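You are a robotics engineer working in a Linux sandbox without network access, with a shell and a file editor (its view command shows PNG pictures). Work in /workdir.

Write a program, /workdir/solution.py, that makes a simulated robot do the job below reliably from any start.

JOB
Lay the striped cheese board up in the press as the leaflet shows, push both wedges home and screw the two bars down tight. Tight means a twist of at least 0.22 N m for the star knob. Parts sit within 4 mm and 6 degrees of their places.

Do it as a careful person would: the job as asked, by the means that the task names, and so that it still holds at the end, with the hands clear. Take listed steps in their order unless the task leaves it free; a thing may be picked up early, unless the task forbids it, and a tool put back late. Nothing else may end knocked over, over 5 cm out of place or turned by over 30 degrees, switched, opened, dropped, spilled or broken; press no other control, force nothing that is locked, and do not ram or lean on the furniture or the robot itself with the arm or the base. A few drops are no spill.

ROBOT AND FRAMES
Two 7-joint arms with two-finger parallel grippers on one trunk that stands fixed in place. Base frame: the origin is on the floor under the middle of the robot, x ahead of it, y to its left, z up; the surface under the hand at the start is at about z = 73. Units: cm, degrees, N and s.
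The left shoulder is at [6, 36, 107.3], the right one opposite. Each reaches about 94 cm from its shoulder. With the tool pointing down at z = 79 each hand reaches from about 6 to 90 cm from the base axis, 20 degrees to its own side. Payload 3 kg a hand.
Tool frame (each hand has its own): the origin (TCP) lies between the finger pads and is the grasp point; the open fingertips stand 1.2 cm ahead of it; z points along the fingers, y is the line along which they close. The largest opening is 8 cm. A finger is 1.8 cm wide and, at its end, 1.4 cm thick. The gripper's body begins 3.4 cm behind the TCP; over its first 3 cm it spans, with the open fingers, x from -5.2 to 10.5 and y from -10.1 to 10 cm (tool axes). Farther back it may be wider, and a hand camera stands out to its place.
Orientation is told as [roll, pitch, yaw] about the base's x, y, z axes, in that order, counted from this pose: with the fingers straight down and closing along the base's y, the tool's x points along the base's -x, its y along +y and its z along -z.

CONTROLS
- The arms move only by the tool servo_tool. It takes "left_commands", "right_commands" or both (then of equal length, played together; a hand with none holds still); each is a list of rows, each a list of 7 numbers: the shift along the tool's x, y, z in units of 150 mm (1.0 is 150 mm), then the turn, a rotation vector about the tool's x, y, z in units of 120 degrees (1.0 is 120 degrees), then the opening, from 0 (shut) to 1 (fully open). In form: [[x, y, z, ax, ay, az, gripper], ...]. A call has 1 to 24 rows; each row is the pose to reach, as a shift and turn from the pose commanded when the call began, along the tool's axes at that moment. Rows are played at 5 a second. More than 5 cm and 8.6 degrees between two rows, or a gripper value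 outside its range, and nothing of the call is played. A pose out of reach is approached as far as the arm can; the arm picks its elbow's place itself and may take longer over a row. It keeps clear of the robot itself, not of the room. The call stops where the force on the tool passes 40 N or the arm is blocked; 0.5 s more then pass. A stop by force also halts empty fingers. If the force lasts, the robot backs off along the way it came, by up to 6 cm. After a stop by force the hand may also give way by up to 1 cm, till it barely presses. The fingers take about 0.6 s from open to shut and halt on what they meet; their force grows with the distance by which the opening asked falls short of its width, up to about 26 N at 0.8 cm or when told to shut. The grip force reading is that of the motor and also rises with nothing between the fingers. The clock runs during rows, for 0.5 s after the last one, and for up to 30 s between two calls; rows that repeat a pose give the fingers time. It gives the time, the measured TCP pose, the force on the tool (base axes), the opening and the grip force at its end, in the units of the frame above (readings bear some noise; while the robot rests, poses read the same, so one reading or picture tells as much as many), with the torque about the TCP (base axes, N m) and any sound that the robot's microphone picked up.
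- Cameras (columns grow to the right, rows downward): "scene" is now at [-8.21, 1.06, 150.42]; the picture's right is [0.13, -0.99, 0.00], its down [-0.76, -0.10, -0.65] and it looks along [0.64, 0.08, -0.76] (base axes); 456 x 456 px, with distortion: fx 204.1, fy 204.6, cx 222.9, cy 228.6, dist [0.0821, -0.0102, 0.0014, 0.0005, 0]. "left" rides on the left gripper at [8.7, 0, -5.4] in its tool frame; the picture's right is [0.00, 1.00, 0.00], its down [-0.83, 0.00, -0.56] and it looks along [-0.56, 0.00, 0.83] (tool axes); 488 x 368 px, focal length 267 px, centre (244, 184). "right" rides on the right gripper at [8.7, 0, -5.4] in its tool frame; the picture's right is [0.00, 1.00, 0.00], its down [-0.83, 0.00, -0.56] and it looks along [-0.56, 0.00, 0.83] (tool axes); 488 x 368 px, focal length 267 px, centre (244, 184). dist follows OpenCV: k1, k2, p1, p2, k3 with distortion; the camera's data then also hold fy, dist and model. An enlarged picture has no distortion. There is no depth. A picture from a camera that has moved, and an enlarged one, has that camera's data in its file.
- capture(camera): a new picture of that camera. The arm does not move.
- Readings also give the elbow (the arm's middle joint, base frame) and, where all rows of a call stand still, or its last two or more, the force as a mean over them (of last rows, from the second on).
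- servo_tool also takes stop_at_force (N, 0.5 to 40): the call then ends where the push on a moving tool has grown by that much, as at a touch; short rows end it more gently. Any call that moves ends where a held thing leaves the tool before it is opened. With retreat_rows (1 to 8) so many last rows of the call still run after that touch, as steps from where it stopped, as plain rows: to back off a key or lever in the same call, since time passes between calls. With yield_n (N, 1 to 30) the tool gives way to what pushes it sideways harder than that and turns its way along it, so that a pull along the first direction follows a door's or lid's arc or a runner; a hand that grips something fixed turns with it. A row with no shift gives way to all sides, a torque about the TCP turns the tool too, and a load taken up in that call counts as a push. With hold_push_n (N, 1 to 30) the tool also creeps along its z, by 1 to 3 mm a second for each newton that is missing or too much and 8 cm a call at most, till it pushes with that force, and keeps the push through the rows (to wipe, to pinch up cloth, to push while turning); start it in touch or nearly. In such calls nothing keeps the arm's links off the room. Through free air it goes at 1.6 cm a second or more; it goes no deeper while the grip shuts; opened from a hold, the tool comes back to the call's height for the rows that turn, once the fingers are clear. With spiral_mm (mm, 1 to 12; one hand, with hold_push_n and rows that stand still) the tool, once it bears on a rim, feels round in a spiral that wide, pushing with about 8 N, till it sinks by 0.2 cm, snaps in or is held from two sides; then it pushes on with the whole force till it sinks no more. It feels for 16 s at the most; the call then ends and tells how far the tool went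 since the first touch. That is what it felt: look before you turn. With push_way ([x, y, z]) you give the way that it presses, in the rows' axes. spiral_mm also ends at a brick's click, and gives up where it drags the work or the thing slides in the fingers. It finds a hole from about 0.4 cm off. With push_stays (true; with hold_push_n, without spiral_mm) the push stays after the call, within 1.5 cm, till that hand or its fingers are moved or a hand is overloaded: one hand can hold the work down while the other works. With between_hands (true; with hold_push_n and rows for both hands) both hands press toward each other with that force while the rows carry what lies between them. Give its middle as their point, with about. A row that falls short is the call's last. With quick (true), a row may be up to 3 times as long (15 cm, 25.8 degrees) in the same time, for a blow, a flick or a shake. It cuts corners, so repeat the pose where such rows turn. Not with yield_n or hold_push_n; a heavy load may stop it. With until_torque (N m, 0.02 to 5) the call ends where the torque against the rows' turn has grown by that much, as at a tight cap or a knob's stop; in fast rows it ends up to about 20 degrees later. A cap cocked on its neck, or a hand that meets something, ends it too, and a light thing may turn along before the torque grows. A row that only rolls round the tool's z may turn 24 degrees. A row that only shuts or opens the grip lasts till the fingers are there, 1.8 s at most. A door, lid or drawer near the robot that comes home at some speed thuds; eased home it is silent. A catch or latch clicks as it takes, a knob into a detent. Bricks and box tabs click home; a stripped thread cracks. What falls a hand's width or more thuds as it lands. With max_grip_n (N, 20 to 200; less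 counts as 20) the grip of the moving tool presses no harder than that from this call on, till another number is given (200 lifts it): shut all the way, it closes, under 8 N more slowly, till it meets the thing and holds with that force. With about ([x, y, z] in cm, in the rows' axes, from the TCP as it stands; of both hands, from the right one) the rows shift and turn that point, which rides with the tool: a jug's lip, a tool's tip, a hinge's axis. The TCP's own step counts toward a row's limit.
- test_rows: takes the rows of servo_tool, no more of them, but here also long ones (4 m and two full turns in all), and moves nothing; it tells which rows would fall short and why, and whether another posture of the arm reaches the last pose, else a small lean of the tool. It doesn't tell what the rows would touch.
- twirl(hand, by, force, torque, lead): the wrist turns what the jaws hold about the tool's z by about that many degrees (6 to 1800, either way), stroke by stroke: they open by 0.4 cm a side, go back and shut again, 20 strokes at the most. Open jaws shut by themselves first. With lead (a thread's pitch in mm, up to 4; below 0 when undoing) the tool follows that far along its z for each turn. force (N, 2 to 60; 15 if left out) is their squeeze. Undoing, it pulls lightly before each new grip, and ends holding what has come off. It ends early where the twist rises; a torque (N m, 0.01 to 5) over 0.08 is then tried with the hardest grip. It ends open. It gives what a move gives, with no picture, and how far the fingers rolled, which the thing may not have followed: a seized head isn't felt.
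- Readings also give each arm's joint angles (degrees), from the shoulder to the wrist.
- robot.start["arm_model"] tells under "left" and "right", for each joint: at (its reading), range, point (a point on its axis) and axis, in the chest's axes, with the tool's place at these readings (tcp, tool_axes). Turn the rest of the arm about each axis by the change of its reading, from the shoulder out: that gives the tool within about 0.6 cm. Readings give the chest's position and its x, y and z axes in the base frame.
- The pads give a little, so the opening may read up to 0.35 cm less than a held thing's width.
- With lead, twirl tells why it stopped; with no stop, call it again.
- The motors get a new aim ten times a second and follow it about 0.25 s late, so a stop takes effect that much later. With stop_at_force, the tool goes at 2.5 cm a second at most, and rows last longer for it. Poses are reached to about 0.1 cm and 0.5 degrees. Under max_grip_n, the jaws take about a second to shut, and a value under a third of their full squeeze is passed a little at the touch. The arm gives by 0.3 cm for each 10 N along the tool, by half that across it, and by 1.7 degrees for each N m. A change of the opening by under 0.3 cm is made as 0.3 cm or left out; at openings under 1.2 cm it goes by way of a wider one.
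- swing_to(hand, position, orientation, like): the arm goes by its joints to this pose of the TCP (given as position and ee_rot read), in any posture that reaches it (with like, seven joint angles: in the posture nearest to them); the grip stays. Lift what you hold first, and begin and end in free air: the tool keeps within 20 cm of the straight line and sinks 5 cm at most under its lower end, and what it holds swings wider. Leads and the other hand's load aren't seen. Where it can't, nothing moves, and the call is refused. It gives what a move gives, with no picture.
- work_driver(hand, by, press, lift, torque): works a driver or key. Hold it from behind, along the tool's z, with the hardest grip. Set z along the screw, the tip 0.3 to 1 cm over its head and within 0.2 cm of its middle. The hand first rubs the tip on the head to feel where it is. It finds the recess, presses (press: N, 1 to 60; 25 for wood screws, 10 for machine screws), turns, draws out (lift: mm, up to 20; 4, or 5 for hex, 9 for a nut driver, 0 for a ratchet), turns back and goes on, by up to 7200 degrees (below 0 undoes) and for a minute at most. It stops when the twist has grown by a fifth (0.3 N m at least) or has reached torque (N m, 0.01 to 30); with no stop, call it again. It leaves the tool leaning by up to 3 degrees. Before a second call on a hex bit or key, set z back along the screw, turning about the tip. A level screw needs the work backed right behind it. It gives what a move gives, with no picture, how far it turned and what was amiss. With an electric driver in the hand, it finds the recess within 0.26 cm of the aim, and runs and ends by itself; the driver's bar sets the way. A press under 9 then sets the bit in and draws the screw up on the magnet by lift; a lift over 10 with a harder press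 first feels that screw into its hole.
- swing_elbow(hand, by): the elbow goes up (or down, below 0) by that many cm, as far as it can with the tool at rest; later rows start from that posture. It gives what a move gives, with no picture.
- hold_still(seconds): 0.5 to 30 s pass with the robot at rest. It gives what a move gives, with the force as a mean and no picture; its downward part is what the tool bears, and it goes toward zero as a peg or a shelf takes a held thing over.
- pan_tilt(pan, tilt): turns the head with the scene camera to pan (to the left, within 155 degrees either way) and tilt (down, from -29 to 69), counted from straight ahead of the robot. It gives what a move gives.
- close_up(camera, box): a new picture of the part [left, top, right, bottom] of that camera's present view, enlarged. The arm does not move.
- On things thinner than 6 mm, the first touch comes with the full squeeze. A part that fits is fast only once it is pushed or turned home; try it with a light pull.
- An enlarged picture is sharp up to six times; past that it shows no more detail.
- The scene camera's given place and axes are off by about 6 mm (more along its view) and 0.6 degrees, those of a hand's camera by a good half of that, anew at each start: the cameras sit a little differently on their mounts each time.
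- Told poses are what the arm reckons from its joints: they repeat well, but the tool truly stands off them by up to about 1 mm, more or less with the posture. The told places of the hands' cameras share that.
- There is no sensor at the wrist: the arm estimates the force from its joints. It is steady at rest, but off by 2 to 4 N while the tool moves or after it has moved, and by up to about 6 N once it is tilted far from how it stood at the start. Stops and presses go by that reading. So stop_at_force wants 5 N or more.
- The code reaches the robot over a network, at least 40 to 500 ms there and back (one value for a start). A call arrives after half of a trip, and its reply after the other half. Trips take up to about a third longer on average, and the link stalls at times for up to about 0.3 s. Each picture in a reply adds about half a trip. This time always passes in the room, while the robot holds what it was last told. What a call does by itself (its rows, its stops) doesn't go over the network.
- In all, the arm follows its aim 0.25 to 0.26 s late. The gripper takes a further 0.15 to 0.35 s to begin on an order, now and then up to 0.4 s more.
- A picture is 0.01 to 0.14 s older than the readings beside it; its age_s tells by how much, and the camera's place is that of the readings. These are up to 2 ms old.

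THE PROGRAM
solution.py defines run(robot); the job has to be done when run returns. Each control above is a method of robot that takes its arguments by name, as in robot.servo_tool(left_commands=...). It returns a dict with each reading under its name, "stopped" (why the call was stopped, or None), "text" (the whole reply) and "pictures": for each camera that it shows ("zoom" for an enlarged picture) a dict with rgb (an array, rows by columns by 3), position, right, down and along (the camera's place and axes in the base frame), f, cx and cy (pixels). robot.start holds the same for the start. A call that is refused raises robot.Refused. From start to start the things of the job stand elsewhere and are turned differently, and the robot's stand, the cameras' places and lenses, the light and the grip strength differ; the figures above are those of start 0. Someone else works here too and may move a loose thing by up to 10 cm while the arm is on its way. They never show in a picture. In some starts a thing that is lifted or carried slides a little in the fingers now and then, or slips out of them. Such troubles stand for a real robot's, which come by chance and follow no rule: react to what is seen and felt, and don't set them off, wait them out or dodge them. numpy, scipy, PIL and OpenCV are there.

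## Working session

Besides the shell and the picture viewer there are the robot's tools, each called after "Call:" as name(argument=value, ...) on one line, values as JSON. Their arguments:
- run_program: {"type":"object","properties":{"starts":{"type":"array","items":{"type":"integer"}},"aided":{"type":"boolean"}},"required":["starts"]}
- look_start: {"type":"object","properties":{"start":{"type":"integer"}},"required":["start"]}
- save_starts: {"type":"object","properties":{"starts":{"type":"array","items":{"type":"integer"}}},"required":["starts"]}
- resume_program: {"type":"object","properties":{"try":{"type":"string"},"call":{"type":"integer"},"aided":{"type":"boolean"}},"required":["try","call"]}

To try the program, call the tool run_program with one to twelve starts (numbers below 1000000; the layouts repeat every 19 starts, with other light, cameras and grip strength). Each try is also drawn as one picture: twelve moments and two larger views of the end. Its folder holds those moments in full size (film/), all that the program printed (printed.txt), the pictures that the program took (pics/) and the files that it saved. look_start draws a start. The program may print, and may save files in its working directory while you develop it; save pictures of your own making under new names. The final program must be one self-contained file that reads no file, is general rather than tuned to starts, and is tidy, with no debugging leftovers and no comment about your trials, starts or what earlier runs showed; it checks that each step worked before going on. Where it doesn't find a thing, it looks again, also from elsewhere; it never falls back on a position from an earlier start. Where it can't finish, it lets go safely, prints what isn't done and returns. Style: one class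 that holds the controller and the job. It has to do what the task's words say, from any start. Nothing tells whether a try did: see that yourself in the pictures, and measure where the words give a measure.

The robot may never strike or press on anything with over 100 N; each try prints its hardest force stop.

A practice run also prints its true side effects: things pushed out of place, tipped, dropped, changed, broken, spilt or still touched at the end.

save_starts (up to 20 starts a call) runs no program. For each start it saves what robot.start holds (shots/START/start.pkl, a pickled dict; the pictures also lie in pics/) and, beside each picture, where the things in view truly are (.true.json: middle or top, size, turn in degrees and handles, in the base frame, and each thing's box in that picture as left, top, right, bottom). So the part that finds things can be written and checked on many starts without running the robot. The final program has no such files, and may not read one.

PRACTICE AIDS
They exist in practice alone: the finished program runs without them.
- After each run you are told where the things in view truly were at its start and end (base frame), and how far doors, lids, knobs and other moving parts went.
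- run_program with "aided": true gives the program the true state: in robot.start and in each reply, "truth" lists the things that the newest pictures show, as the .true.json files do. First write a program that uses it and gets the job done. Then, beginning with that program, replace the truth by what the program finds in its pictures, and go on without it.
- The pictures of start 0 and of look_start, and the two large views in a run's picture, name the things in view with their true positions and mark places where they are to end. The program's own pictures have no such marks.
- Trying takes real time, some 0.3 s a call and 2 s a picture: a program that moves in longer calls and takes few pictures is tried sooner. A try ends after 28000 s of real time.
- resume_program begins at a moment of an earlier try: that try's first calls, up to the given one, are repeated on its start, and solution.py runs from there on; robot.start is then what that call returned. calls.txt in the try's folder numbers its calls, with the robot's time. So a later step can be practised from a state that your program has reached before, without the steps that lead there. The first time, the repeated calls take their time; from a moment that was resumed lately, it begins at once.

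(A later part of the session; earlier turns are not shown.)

Call:
run_program(starts=[107,96,98,101,103,104,109,110], aided=true)

```text
start 107: the program ran to its end; ended at 2314 s after 1252 calls; force stops 0; side effects: none; picture: runs/032_start107/film.png
truly, at the start (base frame, cm): brown hardwood strip middle [68.5, 23.8, 75.3], turned -91.0 degrees; cream hardwood strip middle [68.8, -20.6, 75.3], turned -89.0 degrees; red hardwood strip middle [69.1, 33.0, 75.3], turned -90.0 degrees; cream hardwood strip middle [50.1, 39.4, 75.3], turned 152.0 degrees; orange hardwood strip middle [68.8, -11.4, 75.3], turned -89.0 degrees; brown hardwood strip middle [55.3, -27.3, 75.3], turned -180.0 degrees; orange hardwood strip middle [68.5, 42.2, 75.3], turned -91.0 degrees; cream hardwood strip middle [68.8, -16.0, 75.3], turned -89.0 degrees; red hardwood strip middle [69.1, -29.8, 75.3], turned -90.0 degrees; cream hardwood strip middle [68.5, 46.8, 75.3], turned -91.0 degrees; brown hardwood strip middle [68.8, 37.6, 75.3], turned -89.0 degrees; oak wedge middle [85.1, -29.2, 76.5], turned -117.0 degrees; oak wedge middle [93.4, -27.2, 76.5], turned 136.0 degrees; clamping bar middle [43.1, 13.6, 75.0], turned -126.0 degrees; clamping bar middle [43.3, -18.8, 74.2], turned 100.0 degrees; star knob middle [91.8, 46.2, 75.3], turned 158.0 degrees
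truly, at the end (base frame, cm): brown hardwood strip middle [66.2, -0.9, 78.0], turned -90.0 degrees; cream hardwood strip middle [66.2, 3.7, 78.0], turned -90.0 degrees; red hardwood strip middle [66.2, 13.1, 78.0], turned -90.0 degrees; cream hardwood strip middle [66.3, 0.9, 78.0], turned -90.0 degrees; orange hardwood strip middle [66.2, 5.5, 78.0], turned -90.0 degrees; brown hardwood strip middle [66.2, 7.7, 78.0], turned -90.0 degrees; orange hardwood strip middle [66.2, 9.9, 78.0], turned -90.0 degrees; cream hardwood strip middle [66.3, 14.5, 78.0], turned -90.0 degrees; red hardwood strip middle [66.2, 2.3, 78.0], turned -90.0 degrees; cream hardwood strip middle [62.5, 11.7, 78.4], turned 90.0 degrees; brown hardwood strip middle [66.2, 16.3, 78.0], turned -90.0 degrees; oak wedge middle [69.5, -3.6, 79.2], turned -90.0 degrees; oak wedge middle [62.9, -3.6, 79.2], turned -91.0 degrees; clamping bar middle [74.6, 6.2, 80.3], turned -90.0 degrees; clamping bar middle [58.2, 6.3, 81.3], turned 90.0 degrees; star knob middle [57.9, -26.0, 75.3], turned 150.0 degrees
Trying again: the cream is not where it was
Trying again: the brown is not where it was
Trying again: the wedge is not where it was
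Trying again: the knob is not where it was
Trying again: the knob is stuck
Trying again: the fingers find no room round the knob
Stopped: a knob will not go to its place. Not done: knob, tightening.

start 96: the program ran to its end; ended at 2923 s after 1464 calls; force stops 0; side effects: none; picture: runs/032_start96/film.png
truly, at the start (base frame, cm): brown hardwood strip middle [68.5, 23.8, 75.3], turned -91.0 degrees; cream hardwood strip middle [68.8, -20.6, 75.3], turned -89.0 degrees; red hardwood strip middle [69.1, 33.0, 75.3], turned -90.0 degrees; cream hardwood strip middle [68.5, 28.4, 75.3], turned -91.0 degrees; orange hardwood strip middle [68.8, -11.4, 75.3], turned -89.0 degrees; brown hardwood strip middle [69.1, -25.2, 75.3], turned -90.0 degrees; orange hardwood strip middle [68.5, 42.2, 75.3], turned -91.0 degrees; cream hardwood strip middle [68.8, -16.0, 75.3], turned -89.0 degrees; red hardwood strip middle [69.1, -29.8, 75.3], turned -90.0 degrees; cream hardwood strip middle [44.8, 39.2, 74.9], turned 140.0 degrees; brown hardwood strip middle [68.8, 37.6, 75.3], turned -89.0 degrees; oak wedge middle [94.4, -26.0, 76.5], turned 87.0 degrees; oak wedge middle [84.7, -30.9, 76.5], turned -138.0 degrees; clamping bar middle [46.4, 13.9, 75.1], turned 72.0 degrees; clamping bar middle [53.1, -34.9, 75.4], turned 173.0 degrees; star knob middle [92.5, 43.4, 75.3], turned 87.0 degrees
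truly, at the end (base frame, cm): brown hardwood strip middle [66.3, -0.8, 78.0], turned -90.0 degrees; cream hardwood strip middle [66.3, 11.8, 78.0], turned -90.0 degrees; red hardwood strip middle [66.2, 13.2, 78.0], turned 90.0 degrees; cream hardwood strip middle [66.2, 3.8, 78.0], turned 90.0 degrees; orange hardwood strip middle [66.3, 5.6, 78.0], turned -90.0 degrees; brown hardwood strip middle [66.3, 16.4, 78.0], turned -90.0 degrees; orange hardwood strip middle [66.3, 10.0, 78.0], turned -90.0 degrees; cream hardwood strip middle [66.3, 14.6, 78.0], turned -90.0 degrees; red hardwood strip middle [66.2, 2.4, 78.0], turned -90.0 degrees; cream hardwood strip middle [66.3, 1.0, 78.0], turned -90.0 degrees; brown hardwood strip middle [66.3, 7.8, 78.0], turned 90.0 degrees; oak wedge middle [63.0, -3.5, 79.2], turned -90.0 degrees; oak wedge middle [69.6, -3.5, 79.2], turned -90.0 degrees; clamping bar middle [58.1, 6.3, 80.3], turned 90.0 degrees; clamping bar middle [74.5, 6.4, 80.3], turned -90.0 degrees; star knob middle [58.1, 18.5, 82.7], turned -13.0 degrees
Trying again: the brown slipped out
Trying again: stopped in row 12 (right hand): the held thing left the tool; the commanded pose is now the measured one
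Trying again: the wedge slipped out
Trying again: the knob slipped out
Stopped: no knob is to be found. Not done: knob, tightening.

start 98: the program ran to its end; ended at 2256 s after 1002 calls; force stops 0; side effects: none; picture: runs/032_start98/film.png
truly, at the start (base frame, cm): brown hardwood strip middle [68.5, 18.8, 75.3], turned -91.0 degrees; cream hardwood strip middle [44.2, -16.6, 74.1], turned -4.0 degrees; red hardwood strip middle [69.1, 28.0, 75.3], turned -90.0 degrees; cream hardwood strip middle [68.5, 23.4, 75.3], turned -91.0 degrees; orange hardwood strip middle [68.8, -16.4, 75.3], turned -89.0 degrees; brown hardwood strip middle [69.1, -30.2, 75.3], turned -90.0 degrees; orange hardwood strip middle [68.5, 37.2, 75.3], turned -91.0 degrees; cream hardwood strip middle [68.8, -21.0, 75.3], turned -89.0 degrees; red hardwood strip middle [69.1, -34.8, 75.3], turned -90.0 degrees; cream hardwood strip middle [68.5, 41.8, 75.3], turned -91.0 degrees; brown hardwood strip middle [68.8, 32.6, 75.3], turned -89.0 degrees; oak wedge middle [81.1, -25.2, 76.5], turned 112.0 degrees; oak wedge middle [84.0, -38.4, 76.5], turned -79.0 degrees; clamping bar middle [53.0, 31.2, 75.4], turned -90.0 degrees; clamping bar middle [53.0, -28.8, 75.4], turned -90.0 degrees; star knob middle [89.8, 31.7, 75.3], turned 99.0 degrees
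truly, at the end (base frame, cm): brown hardwood strip middle [66.0, -5.9, 78.0], turned -90.0 degrees; cream hardwood strip middle [65.9, -4.1, 78.0], turned -90.0 degrees; red hardwood strip middle [66.1, 8.1, 78.0], turned -90.0 degrees; cream hardwood strip middle [66.1, 9.5, 78.0], turned -90.0 degrees; orange hardwood strip middle [66.0, 0.5, 78.0], turned -90.0 degrees; brown hardwood strip middle [66.0, 2.7, 78.0], turned -90.0 degrees; orange hardwood strip middle [66.0, 4.9, 78.0], turned -90.0 degrees; cream hardwood strip middle [66.0, 6.7, 78.0], turned -90.0 degrees; red hardwood strip middle [66.0, -2.7, 78.0], turned -90.0 degrees; cream hardwood strip middle [66.1, -1.3, 78.0], turned -90.0 degrees; brown hardwood strip middle [66.0, 11.3, 78.0], turned -90.0 degrees; oak wedge middle [62.7, -8.6, 79.2], turned -90.0 degrees; oak wedge middle [69.3, -8.6, 79.2], turned -90.0 degrees; clamping bar middle [57.7, 1.1, 80.3], turned -90.0 degrees; clamping bar middle [74.1, 1.1, 80.3], turned -90.0 degrees; star knob middle [57.8, -11.0, 82.6], turned 59.0 degrees
Trying again: the knob is not where it was

start 101: the program ran to its end; ended at 2335 s after 917 calls; force stops 0; side effects: none; picture: runs/032_start101/film.png
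truly, at the start (base frame, cm): brown hardwood strip middle [68.5, 18.8, 75.3], turned -91.0 degrees; cream hardwood strip middle [68.8, -25.6, 75.3], turned -89.0 degrees; red hardwood strip middle [69.1, 28.0, 75.3], turned -90.0 degrees; cream hardwood strip middle [68.5, 23.4, 75.3], turned -91.0 degrees; orange hardwood strip middle [68.8, -16.4, 75.3], turned -89.0 degrees; brown hardwood strip middle [69.1, -30.2, 75.3], turned -90.0 degrees; orange hardwood strip middle [68.5, 37.2, 75.3], turned -91.0 degrees; cream hardwood strip middle [68.8, -21.0, 75.3], turned -89.0 degrees; red hardwood strip middle [69.1, -34.8, 75.3], turned -90.0 degrees; cream hardwood strip middle [55.1, 30.3, 75.3], turned 0.0 degrees; brown hardwood strip middle [68.8, 32.6, 75.3], turned -89.0 degrees; oak wedge middle [81.2, -40.4, 76.5], turned 23.0 degrees; oak wedge middle [88.3, -38.7, 76.5], turned 81.0 degrees; clamping bar middle [46.7, 16.6, 75.1], turned 71.0 degrees; clamping bar middle [53.0, -28.8, 75.4], turned -90.0 degrees; star knob middle [90.7, 36.6, 75.3], turned -154.0 degrees
truly, at the end (base frame, cm): brown hardwood strip middle [66.3, -6.0, 78.0], turned -90.0 degrees; cream hardwood strip middle [66.2, -1.4, 78.0], turned -90.0 degrees; red hardwood strip middle [66.3, 8.0, 78.0], turned -90.0 degrees; cream hardwood strip middle [66.2, 9.4, 78.0], turned -90.0 degrees; orange hardwood strip middle [66.2, 0.4, 78.0], turned -90.0 degrees; brown hardwood strip middle [66.3, 2.6, 78.0], turned -90.0 degrees; orange hardwood strip middle [66.3, 4.8, 78.0], turned -90.0 degrees; cream hardwood strip middle [66.2, 6.6, 78.0], turned -90.0 degrees; red hardwood strip middle [66.2, -2.8, 78.0], turned -90.0 degrees; cream hardwood strip middle [66.3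, -4.2, 78.0], turned 90.0 degrees; brown hardwood strip middle [66.2, 11.2, 78.0], turned -90.0 degrees; oak wedge middle [69.5, -8.6, 79.2], turned -91.0 degrees; oak wedge middle [62.9, -8.6, 79.2], turned -90.0 degrees; clamping bar middle [58.0, 1.1, 80.3], turned 90.0 degrees; clamping bar middle [74.4, 1.1, 80.3], turned -90.0 degrees; star knob middle [74.5, 13.3, 82.6], turned -167.0 degrees

start 103: the program ran to its end; ended at 2340 s after 977 calls; force stops 0; side effects: none; picture: runs/032_start103/film.png
truly, at the start (base frame, cm): brown hardwood strip middle [45.7, 26.4, 74.1], turned -2.0 degrees; cream hardwood strip middle [68.8, -20.6, 75.3], turned -89.0 degrees; red hardwood strip middle [69.1, 33.0, 75.3], turned -90.0 degrees; cream hardwood strip middle [68.5, 28.4, 75.3], turned -91.0 degrees; orange hardwood strip middle [68.8, -11.4, 75.3], turned -89.0 degrees; brown hardwood strip middle [67.1, -29.6, 75.3], turned -87.0 degrees; orange hardwood strip middle [68.5, 42.2, 75.3], turned -91.0 degrees; cream hardwood strip middle [68.8, -16.0, 75.3], turned -89.0 degrees; red hardwood strip middle [44.4, -15.6, 74.1], turned 5.0 degrees; cream hardwood strip middle [68.5, 46.8, 75.3], turned -91.0 degrees; brown hardwood strip middle [68.8, 37.6, 75.3], turned -89.0 degrees; oak wedge middle [83.4, -36.7, 76.5], turned 69.0 degrees; oak wedge middle [84.2, -23.2, 76.5], turned -80.0 degrees; clamping bar middle [53.0, 36.2, 75.4], turned -90.0 degrees; clamping bar middle [53.0, -23.8, 75.4], turned -90.0 degrees; star knob middle [91.2, 43.9, 75.3], turned -86.0 degrees
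truly, at the end (base frame, cm): brown hardwood strip middle [66.1, -0.9, 78.0], turned 90.0 degrees; cream hardwood strip middle [66.0, 3.7, 78.0], turned -90.0 degrees; red hardwood strip middle [65.9, 13.1, 78.0], turned -90.0 degrees; cream hardwood strip middle [65.9, 14.5, 78.0], turned -90.0 degrees; orange hardwood strip middle [65.9, 5.5, 78.0], turned -90.0 degrees; brown hardwood strip middle [65.9, 7.7, 78.0], turned -90.0 degrees; orange hardwood strip middle [65.9, 9.9, 78.0], turned -90.0 degrees; cream hardwood strip middle [65.9, 11.7, 78.0], turned -90.0 degrees; red hardwood strip middle [66.0, 2.3, 78.0], turned -90.0 degrees; cream hardwood strip middle [66.0, 0.9, 78.0], turned -90.0 degrees; brown hardwood strip middle [65.9, 16.3, 78.0], turned -90.0 degrees; oak wedge middle [62.7, -3.6, 79.2], turned -90.0 degrees; oak wedge middle [69.3, -3.5, 79.2], turned -89.0 degrees; clamping bar middle [57.9, 6.1, 80.3], turned -90.0 degrees; clamping bar middle [74.1, 6.2, 80.3], turned -90.0 degrees; star knob middle [57.7, 18.4, 82.6], turned -3.0 degrees

start 104: the program ran to its end; ended at 2254 s after 1016 calls; force stops 0; side effects: none; picture: runs/032_start104/film.png
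truly, at the start (base frame, cm): brown hardwood strip middle [68.5, 23.8, 75.3], turned -91.0 degrees; cream hardwood strip middle [68.8, -20.6, 75.3], turned -89.0 degrees; red hardwood strip middle [69.1, 33.0, 75.3], turned -90.0 degrees; cream hardwood strip middle [68.5, 28.4, 75.3], turned -91.0 degrees; orange hardwood strip middle [68.8, -11.4, 75.3], turned -89.0 degrees; brown hardwood strip middle [69.1, -25.2, 75.3], turned -90.0 degrees; orange hardwood strip middle [68.5, 42.2, 75.3], turned -91.0 degrees; cream hardwood strip middle [68.8, -16.0, 75.3], turned -89.0 degrees; red hardwood strip middle [63.1, -31.2, 75.3], turned -79.0 degrees; cream hardwood strip middle [46.2, 36.0, 74.1], turned 6.0 degrees; brown hardwood strip middle [68.8, 37.6, 75.3], turned -89.0 degrees; oak wedge middle [83.7, -23.4, 76.5], turned -78.0 degrees; oak wedge middle [85.1, -31.2, 76.5], turned 168.0 degrees; clamping bar middle [53.0, 36.2, 75.4], turned -90.0 degrees; clamping bar middle [43.2, -15.7, 74.7], turned 107.0 degrees; star knob middle [83.3, 49.3, 75.3], turned -45.0 degrees
truly, at the end (base frame, cm): brown hardwood strip middle [66.2, -0.9, 78.0], turned -90.0 degrees; cream hardwood strip middle [66.1, 3.7, 78.0], turned -90.0 degrees; red hardwood strip middle [66.2, 13.1, 78.0], turned -90.0 degrees; cream hardwood strip middle [66.1, 14.5, 78.0], turned -90.0 degrees; orange hardwood strip middle [66.1, 5.5, 78.0], turned -90.0 degrees; brown hardwood strip middle [66.1, 7.7, 78.0], turned -90.0 degrees; orange hardwood strip middle [66.2, 9.9, 78.0], turned -90.0 degrees; cream hardwood strip middle [66.1, 11.7, 78.0], turned -90.0 degrees; red hardwood strip middle [66.2, 2.3, 78.0], turned -90.0 degrees; cream hardwood strip middle [66.2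, 0.9, 78.0], turned 90.0 degrees; brown hardwood strip middle [66.2, 16.3, 78.0], turned -90.0 degrees; oak wedge middle [62.9, -3.6, 79.2], turned -90.0 degrees; oak wedge middle [69.5, -3.6, 79.2], turned -90.0 degrees; clamping bar middle [74.3, 6.1, 80.3], turned -90.0 degrees; clamping bar middle [57.9, 6.2, 80.3], turned 90.0 degrees; star knob middle [74.4, 18.3, 82.6], turned 142.0 degrees
Trying again: stopped in row 5 (right hand): the held thing left the tool; the commanded pose is now the measured one
Trying again: the knob is stuck

start 109: the program ran to its end; ended at 2342 s after 1021 calls; force stops 0; side effects: none; picture: runs/032_start109/film.png
truly, at the start (base frame, cm): brown hardwood strip middle [68.5, 23.8, 75.3], turned -91.0 degrees; cream hardwood strip middle [68.8, -20.6, 75.3], turned -89.0 degrees; red hardwood strip middle [44.0, 38.7, 73.7], turned 158.0 degrees; cream hardwood strip middle [68.5, 28.4, 75.3], turned -91.0 degrees; orange hardwood strip middle [68.8, -11.4, 75.3], turned -89.0 degrees; brown hardwood strip middle [69.1, -25.2, 75.3], turned -90.0 degrees; orange hardwood strip middle [68.5, 42.2, 75.3], turned -91.0 degrees; cream hardwood strip middle [68.8, -16.0, 75.3], turned -89.0 degrees; red hardwood strip middle [70.9, -33.4, 75.3], turned 69.0 degrees; cream hardwood strip middle [68.5, 46.8, 75.3], turned -91.0 degrees; brown hardwood strip middle [68.8, 37.6, 75.3], turned -89.0 degrees; oak wedge middle [92.5, -21.8, 76.5], turned 93.0 degrees; oak wedge middle [86.3, -30.3, 76.5], turned -136.0 degrees; clamping bar middle [53.0, 36.2, 75.4], turned -90.0 degrees; clamping bar middle [53.0, -23.8, 75.4], turned -90.0 degrees; star knob middle [88.6, 38.6, 75.3], turned 110.0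 degrees
truly, at the end (base frame, cm): brown hardwood strip middle [66.2, -1.0, 78.0], turned -90.0 degrees; cream hardwood strip middle [66.2, 3.6, 78.0], turned -90.0 degrees; red hardwood strip middle [66.1, 2.2, 78.0], turned -90.0 degrees; cream hardwood strip middle [66.3, 0.8, 78.0], turned -90.0 degrees; orange hardwood strip middle [66.1, 5.4, 78.0], turned -90.0 degrees; brown hardwood strip middle [66.1, 7.6, 78.0], turned -90.0 degrees; orange hardwood strip middle [66.2, 9.8, 78.0], turned -90.0 degrees; cream hardwood strip middle [66.1, 14.4, 78.0], turned -90.0 degrees; red hardwood strip middle [66.2, 13.0, 78.0], turned 90.0 degrees; cream hardwood strip middle [66.2, 11.6, 78.0], turned -90.0 degrees; brown hardwood strip middle [66.1, 16.2, 78.0], turned -90.0 degrees; oak wedge middle [62.9, -3.7, 79.2], turned -90.0 degrees; oak wedge middle [69.5, -3.7, 79.2], turned -90.0 degrees; clamping bar middle [57.9, 6.2, 80.3], turned -90.0 degrees; clamping bar middle [74.2, 6.1, 80.3], turned -90.0 degrees; star knob middle [57.9, -6.1, 82.6], turned -39.0 degrees
Trying again: the cream is not where it was
Trying again: the wedge is not where it was

start 110: the program ran to its end; ended at 2482 s after 1073 calls; force stops 0; side effects: none; picture: runs/032_start110/film.png
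truly, at the start (base frame, cm): brown hardwood strip middle [68.5, 18.8, 75.3], turned -91.0 degrees; cream hardwood strip middle [68.8, -25.6, 75.3], turned -89.0 degrees; red hardwood strip middle [69.1, 28.0, 75.3], turned -90.0 degrees; cream hardwood strip middle [44.5, 28.4, 74.7], turned -159.0 degrees; orange hardwood strip middle [68.8, -16.4, 75.3], turned -89.0 degrees; brown hardwood strip middle [69.1, -30.2, 75.3], turned -90.0 degrees; orange hardwood strip middle [68.5, 37.2, 75.3], turned -91.0 degrees; cream hardwood strip middle [68.8, -21.0, 75.3], turned -89.0 degrees; red hardwood strip middle [69.1, -34.8, 75.3], turned -90.0 degrees; cream hardwood strip middle [68.5, 41.8, 75.3], turned -91.0 degrees; brown hardwood strip middle [68.8, 32.6, 75.3], turned -89.0 degrees; oak wedge middle [89.6, -30.6, 76.5], turned -99.0 degrees; oak wedge middle [84.4, -41.8, 76.5], turned -140.0 degrees; clamping bar middle [44.0, 0.6, 74.3], turned 95.0 degrees; clamping bar middle [53.0, -28.8, 75.4], turned -90.0 degrees; star knob middle [94.0, 32.9, 75.3], turned -147.0 degrees
truly, at the end (base frame, cm): brown hardwood strip middle [66.1, -5.9, 78.0], turned -90.0 degrees; cream hardwood strip middle [66.1, -1.3, 78.0], turned 90.0 degrees; red hardwood strip middle [66.2, 8.1, 78.0], turned -90.0 degrees; cream hardwood strip middle [66.1, -4.1, 78.0], turned -90.0 degrees; orange hardwood strip middle [66.1, 0.5, 78.0], turned -90.0 degrees; brown hardwood strip middle [66.2, 2.7, 78.0], turned -90.0 degrees; orange hardwood strip middle [66.2, 4.9, 78.0], turned -90.0 degrees; cream hardwood strip middle [66.2, 6.7, 78.0], turned -90.0 degrees; red hardwood strip middle [66.2, -2.7, 78.0], turned 90.0 degrees; cream hardwood strip middle [66.2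, 9.5, 78.0], turned -90.0 degrees; brown hardwood strip middle [66.3, 11.3, 78.0], turned -90.0 degrees; oak wedge middle [69.5, -8.6, 79.2], turned -90.0 degrees; oak wedge middle [62.9, -8.6, 79.2], turned -90.0 degrees; clamping bar middle [57.9, 1.3, 80.3], turned 89.0 degrees; clamping bar middle [74.3, 1.1, 80.3], turned -90.0 degrees; star knob middle [58.0, -11.0, 82.6], turned -5.0 degrees
Trying again: the right arm falls short
```

```bash
cd /workdir && ls src && wc -l src/* && cat lg.sh && ls runs | tail -20
```

```text
00_head.py
05_const.py
10_geom.py
20_shapes.py
30_motion.py
40_see.py
45_press.py
48_relief.py
50_survey.py
55_stock.py
60_room.py
65_pick.py
67_regrip.py
70_job.py
89_dev.py
90_run.py
    18 src/00_head.py
    49 src/05_const.py
   213 src/10_geom.py
   118 src/20_shapes.py
   120 src/30_motion.py
   157 src/40_see.py
    97 src/45_press.py
    62 src/48_relief.py
   256 src/50_survey.py
   157 src/55_stock.py
   105 src/60_room.py
   237 src/65_pick.py
   192 src/67_regrip.py
   365 src/70_job.py
    25 src/89_dev.py
    16 src/90_run.py
  2187 total
#!/bin/bash
# lg.sh run_glob checkpoint lines [width]   or  lg.sh run t=T lines
if [[ $2 == t=* ]]; then C="\$1+0>=${2#t=}{p=1} p"; else C="/CHECKPOINT $2 /{p=1} p"; fi
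grep -v "^   call" runs/$1/log.txt | awk "$C" | head -$3 | sed 's/  */ /g; s/\[ /[/g; s/ \]/]/g; s/np.float64//; s/array//; s/and): the force on the tool changed by as muc/F/; s/ERR \[[^]]*[0-9][0-9]\.[^]]*\].*//' | cut -c1-${4:-160}
029_start51
029_start52
029_start53
030_start31
031_start100
031_start102
031_start107
031_start108
031_start111
031_start95
031_start97
031_start99
032_start101
032_start103
032_start104
032_start107
032_start109
032_start110
032_start96
032_start98
```

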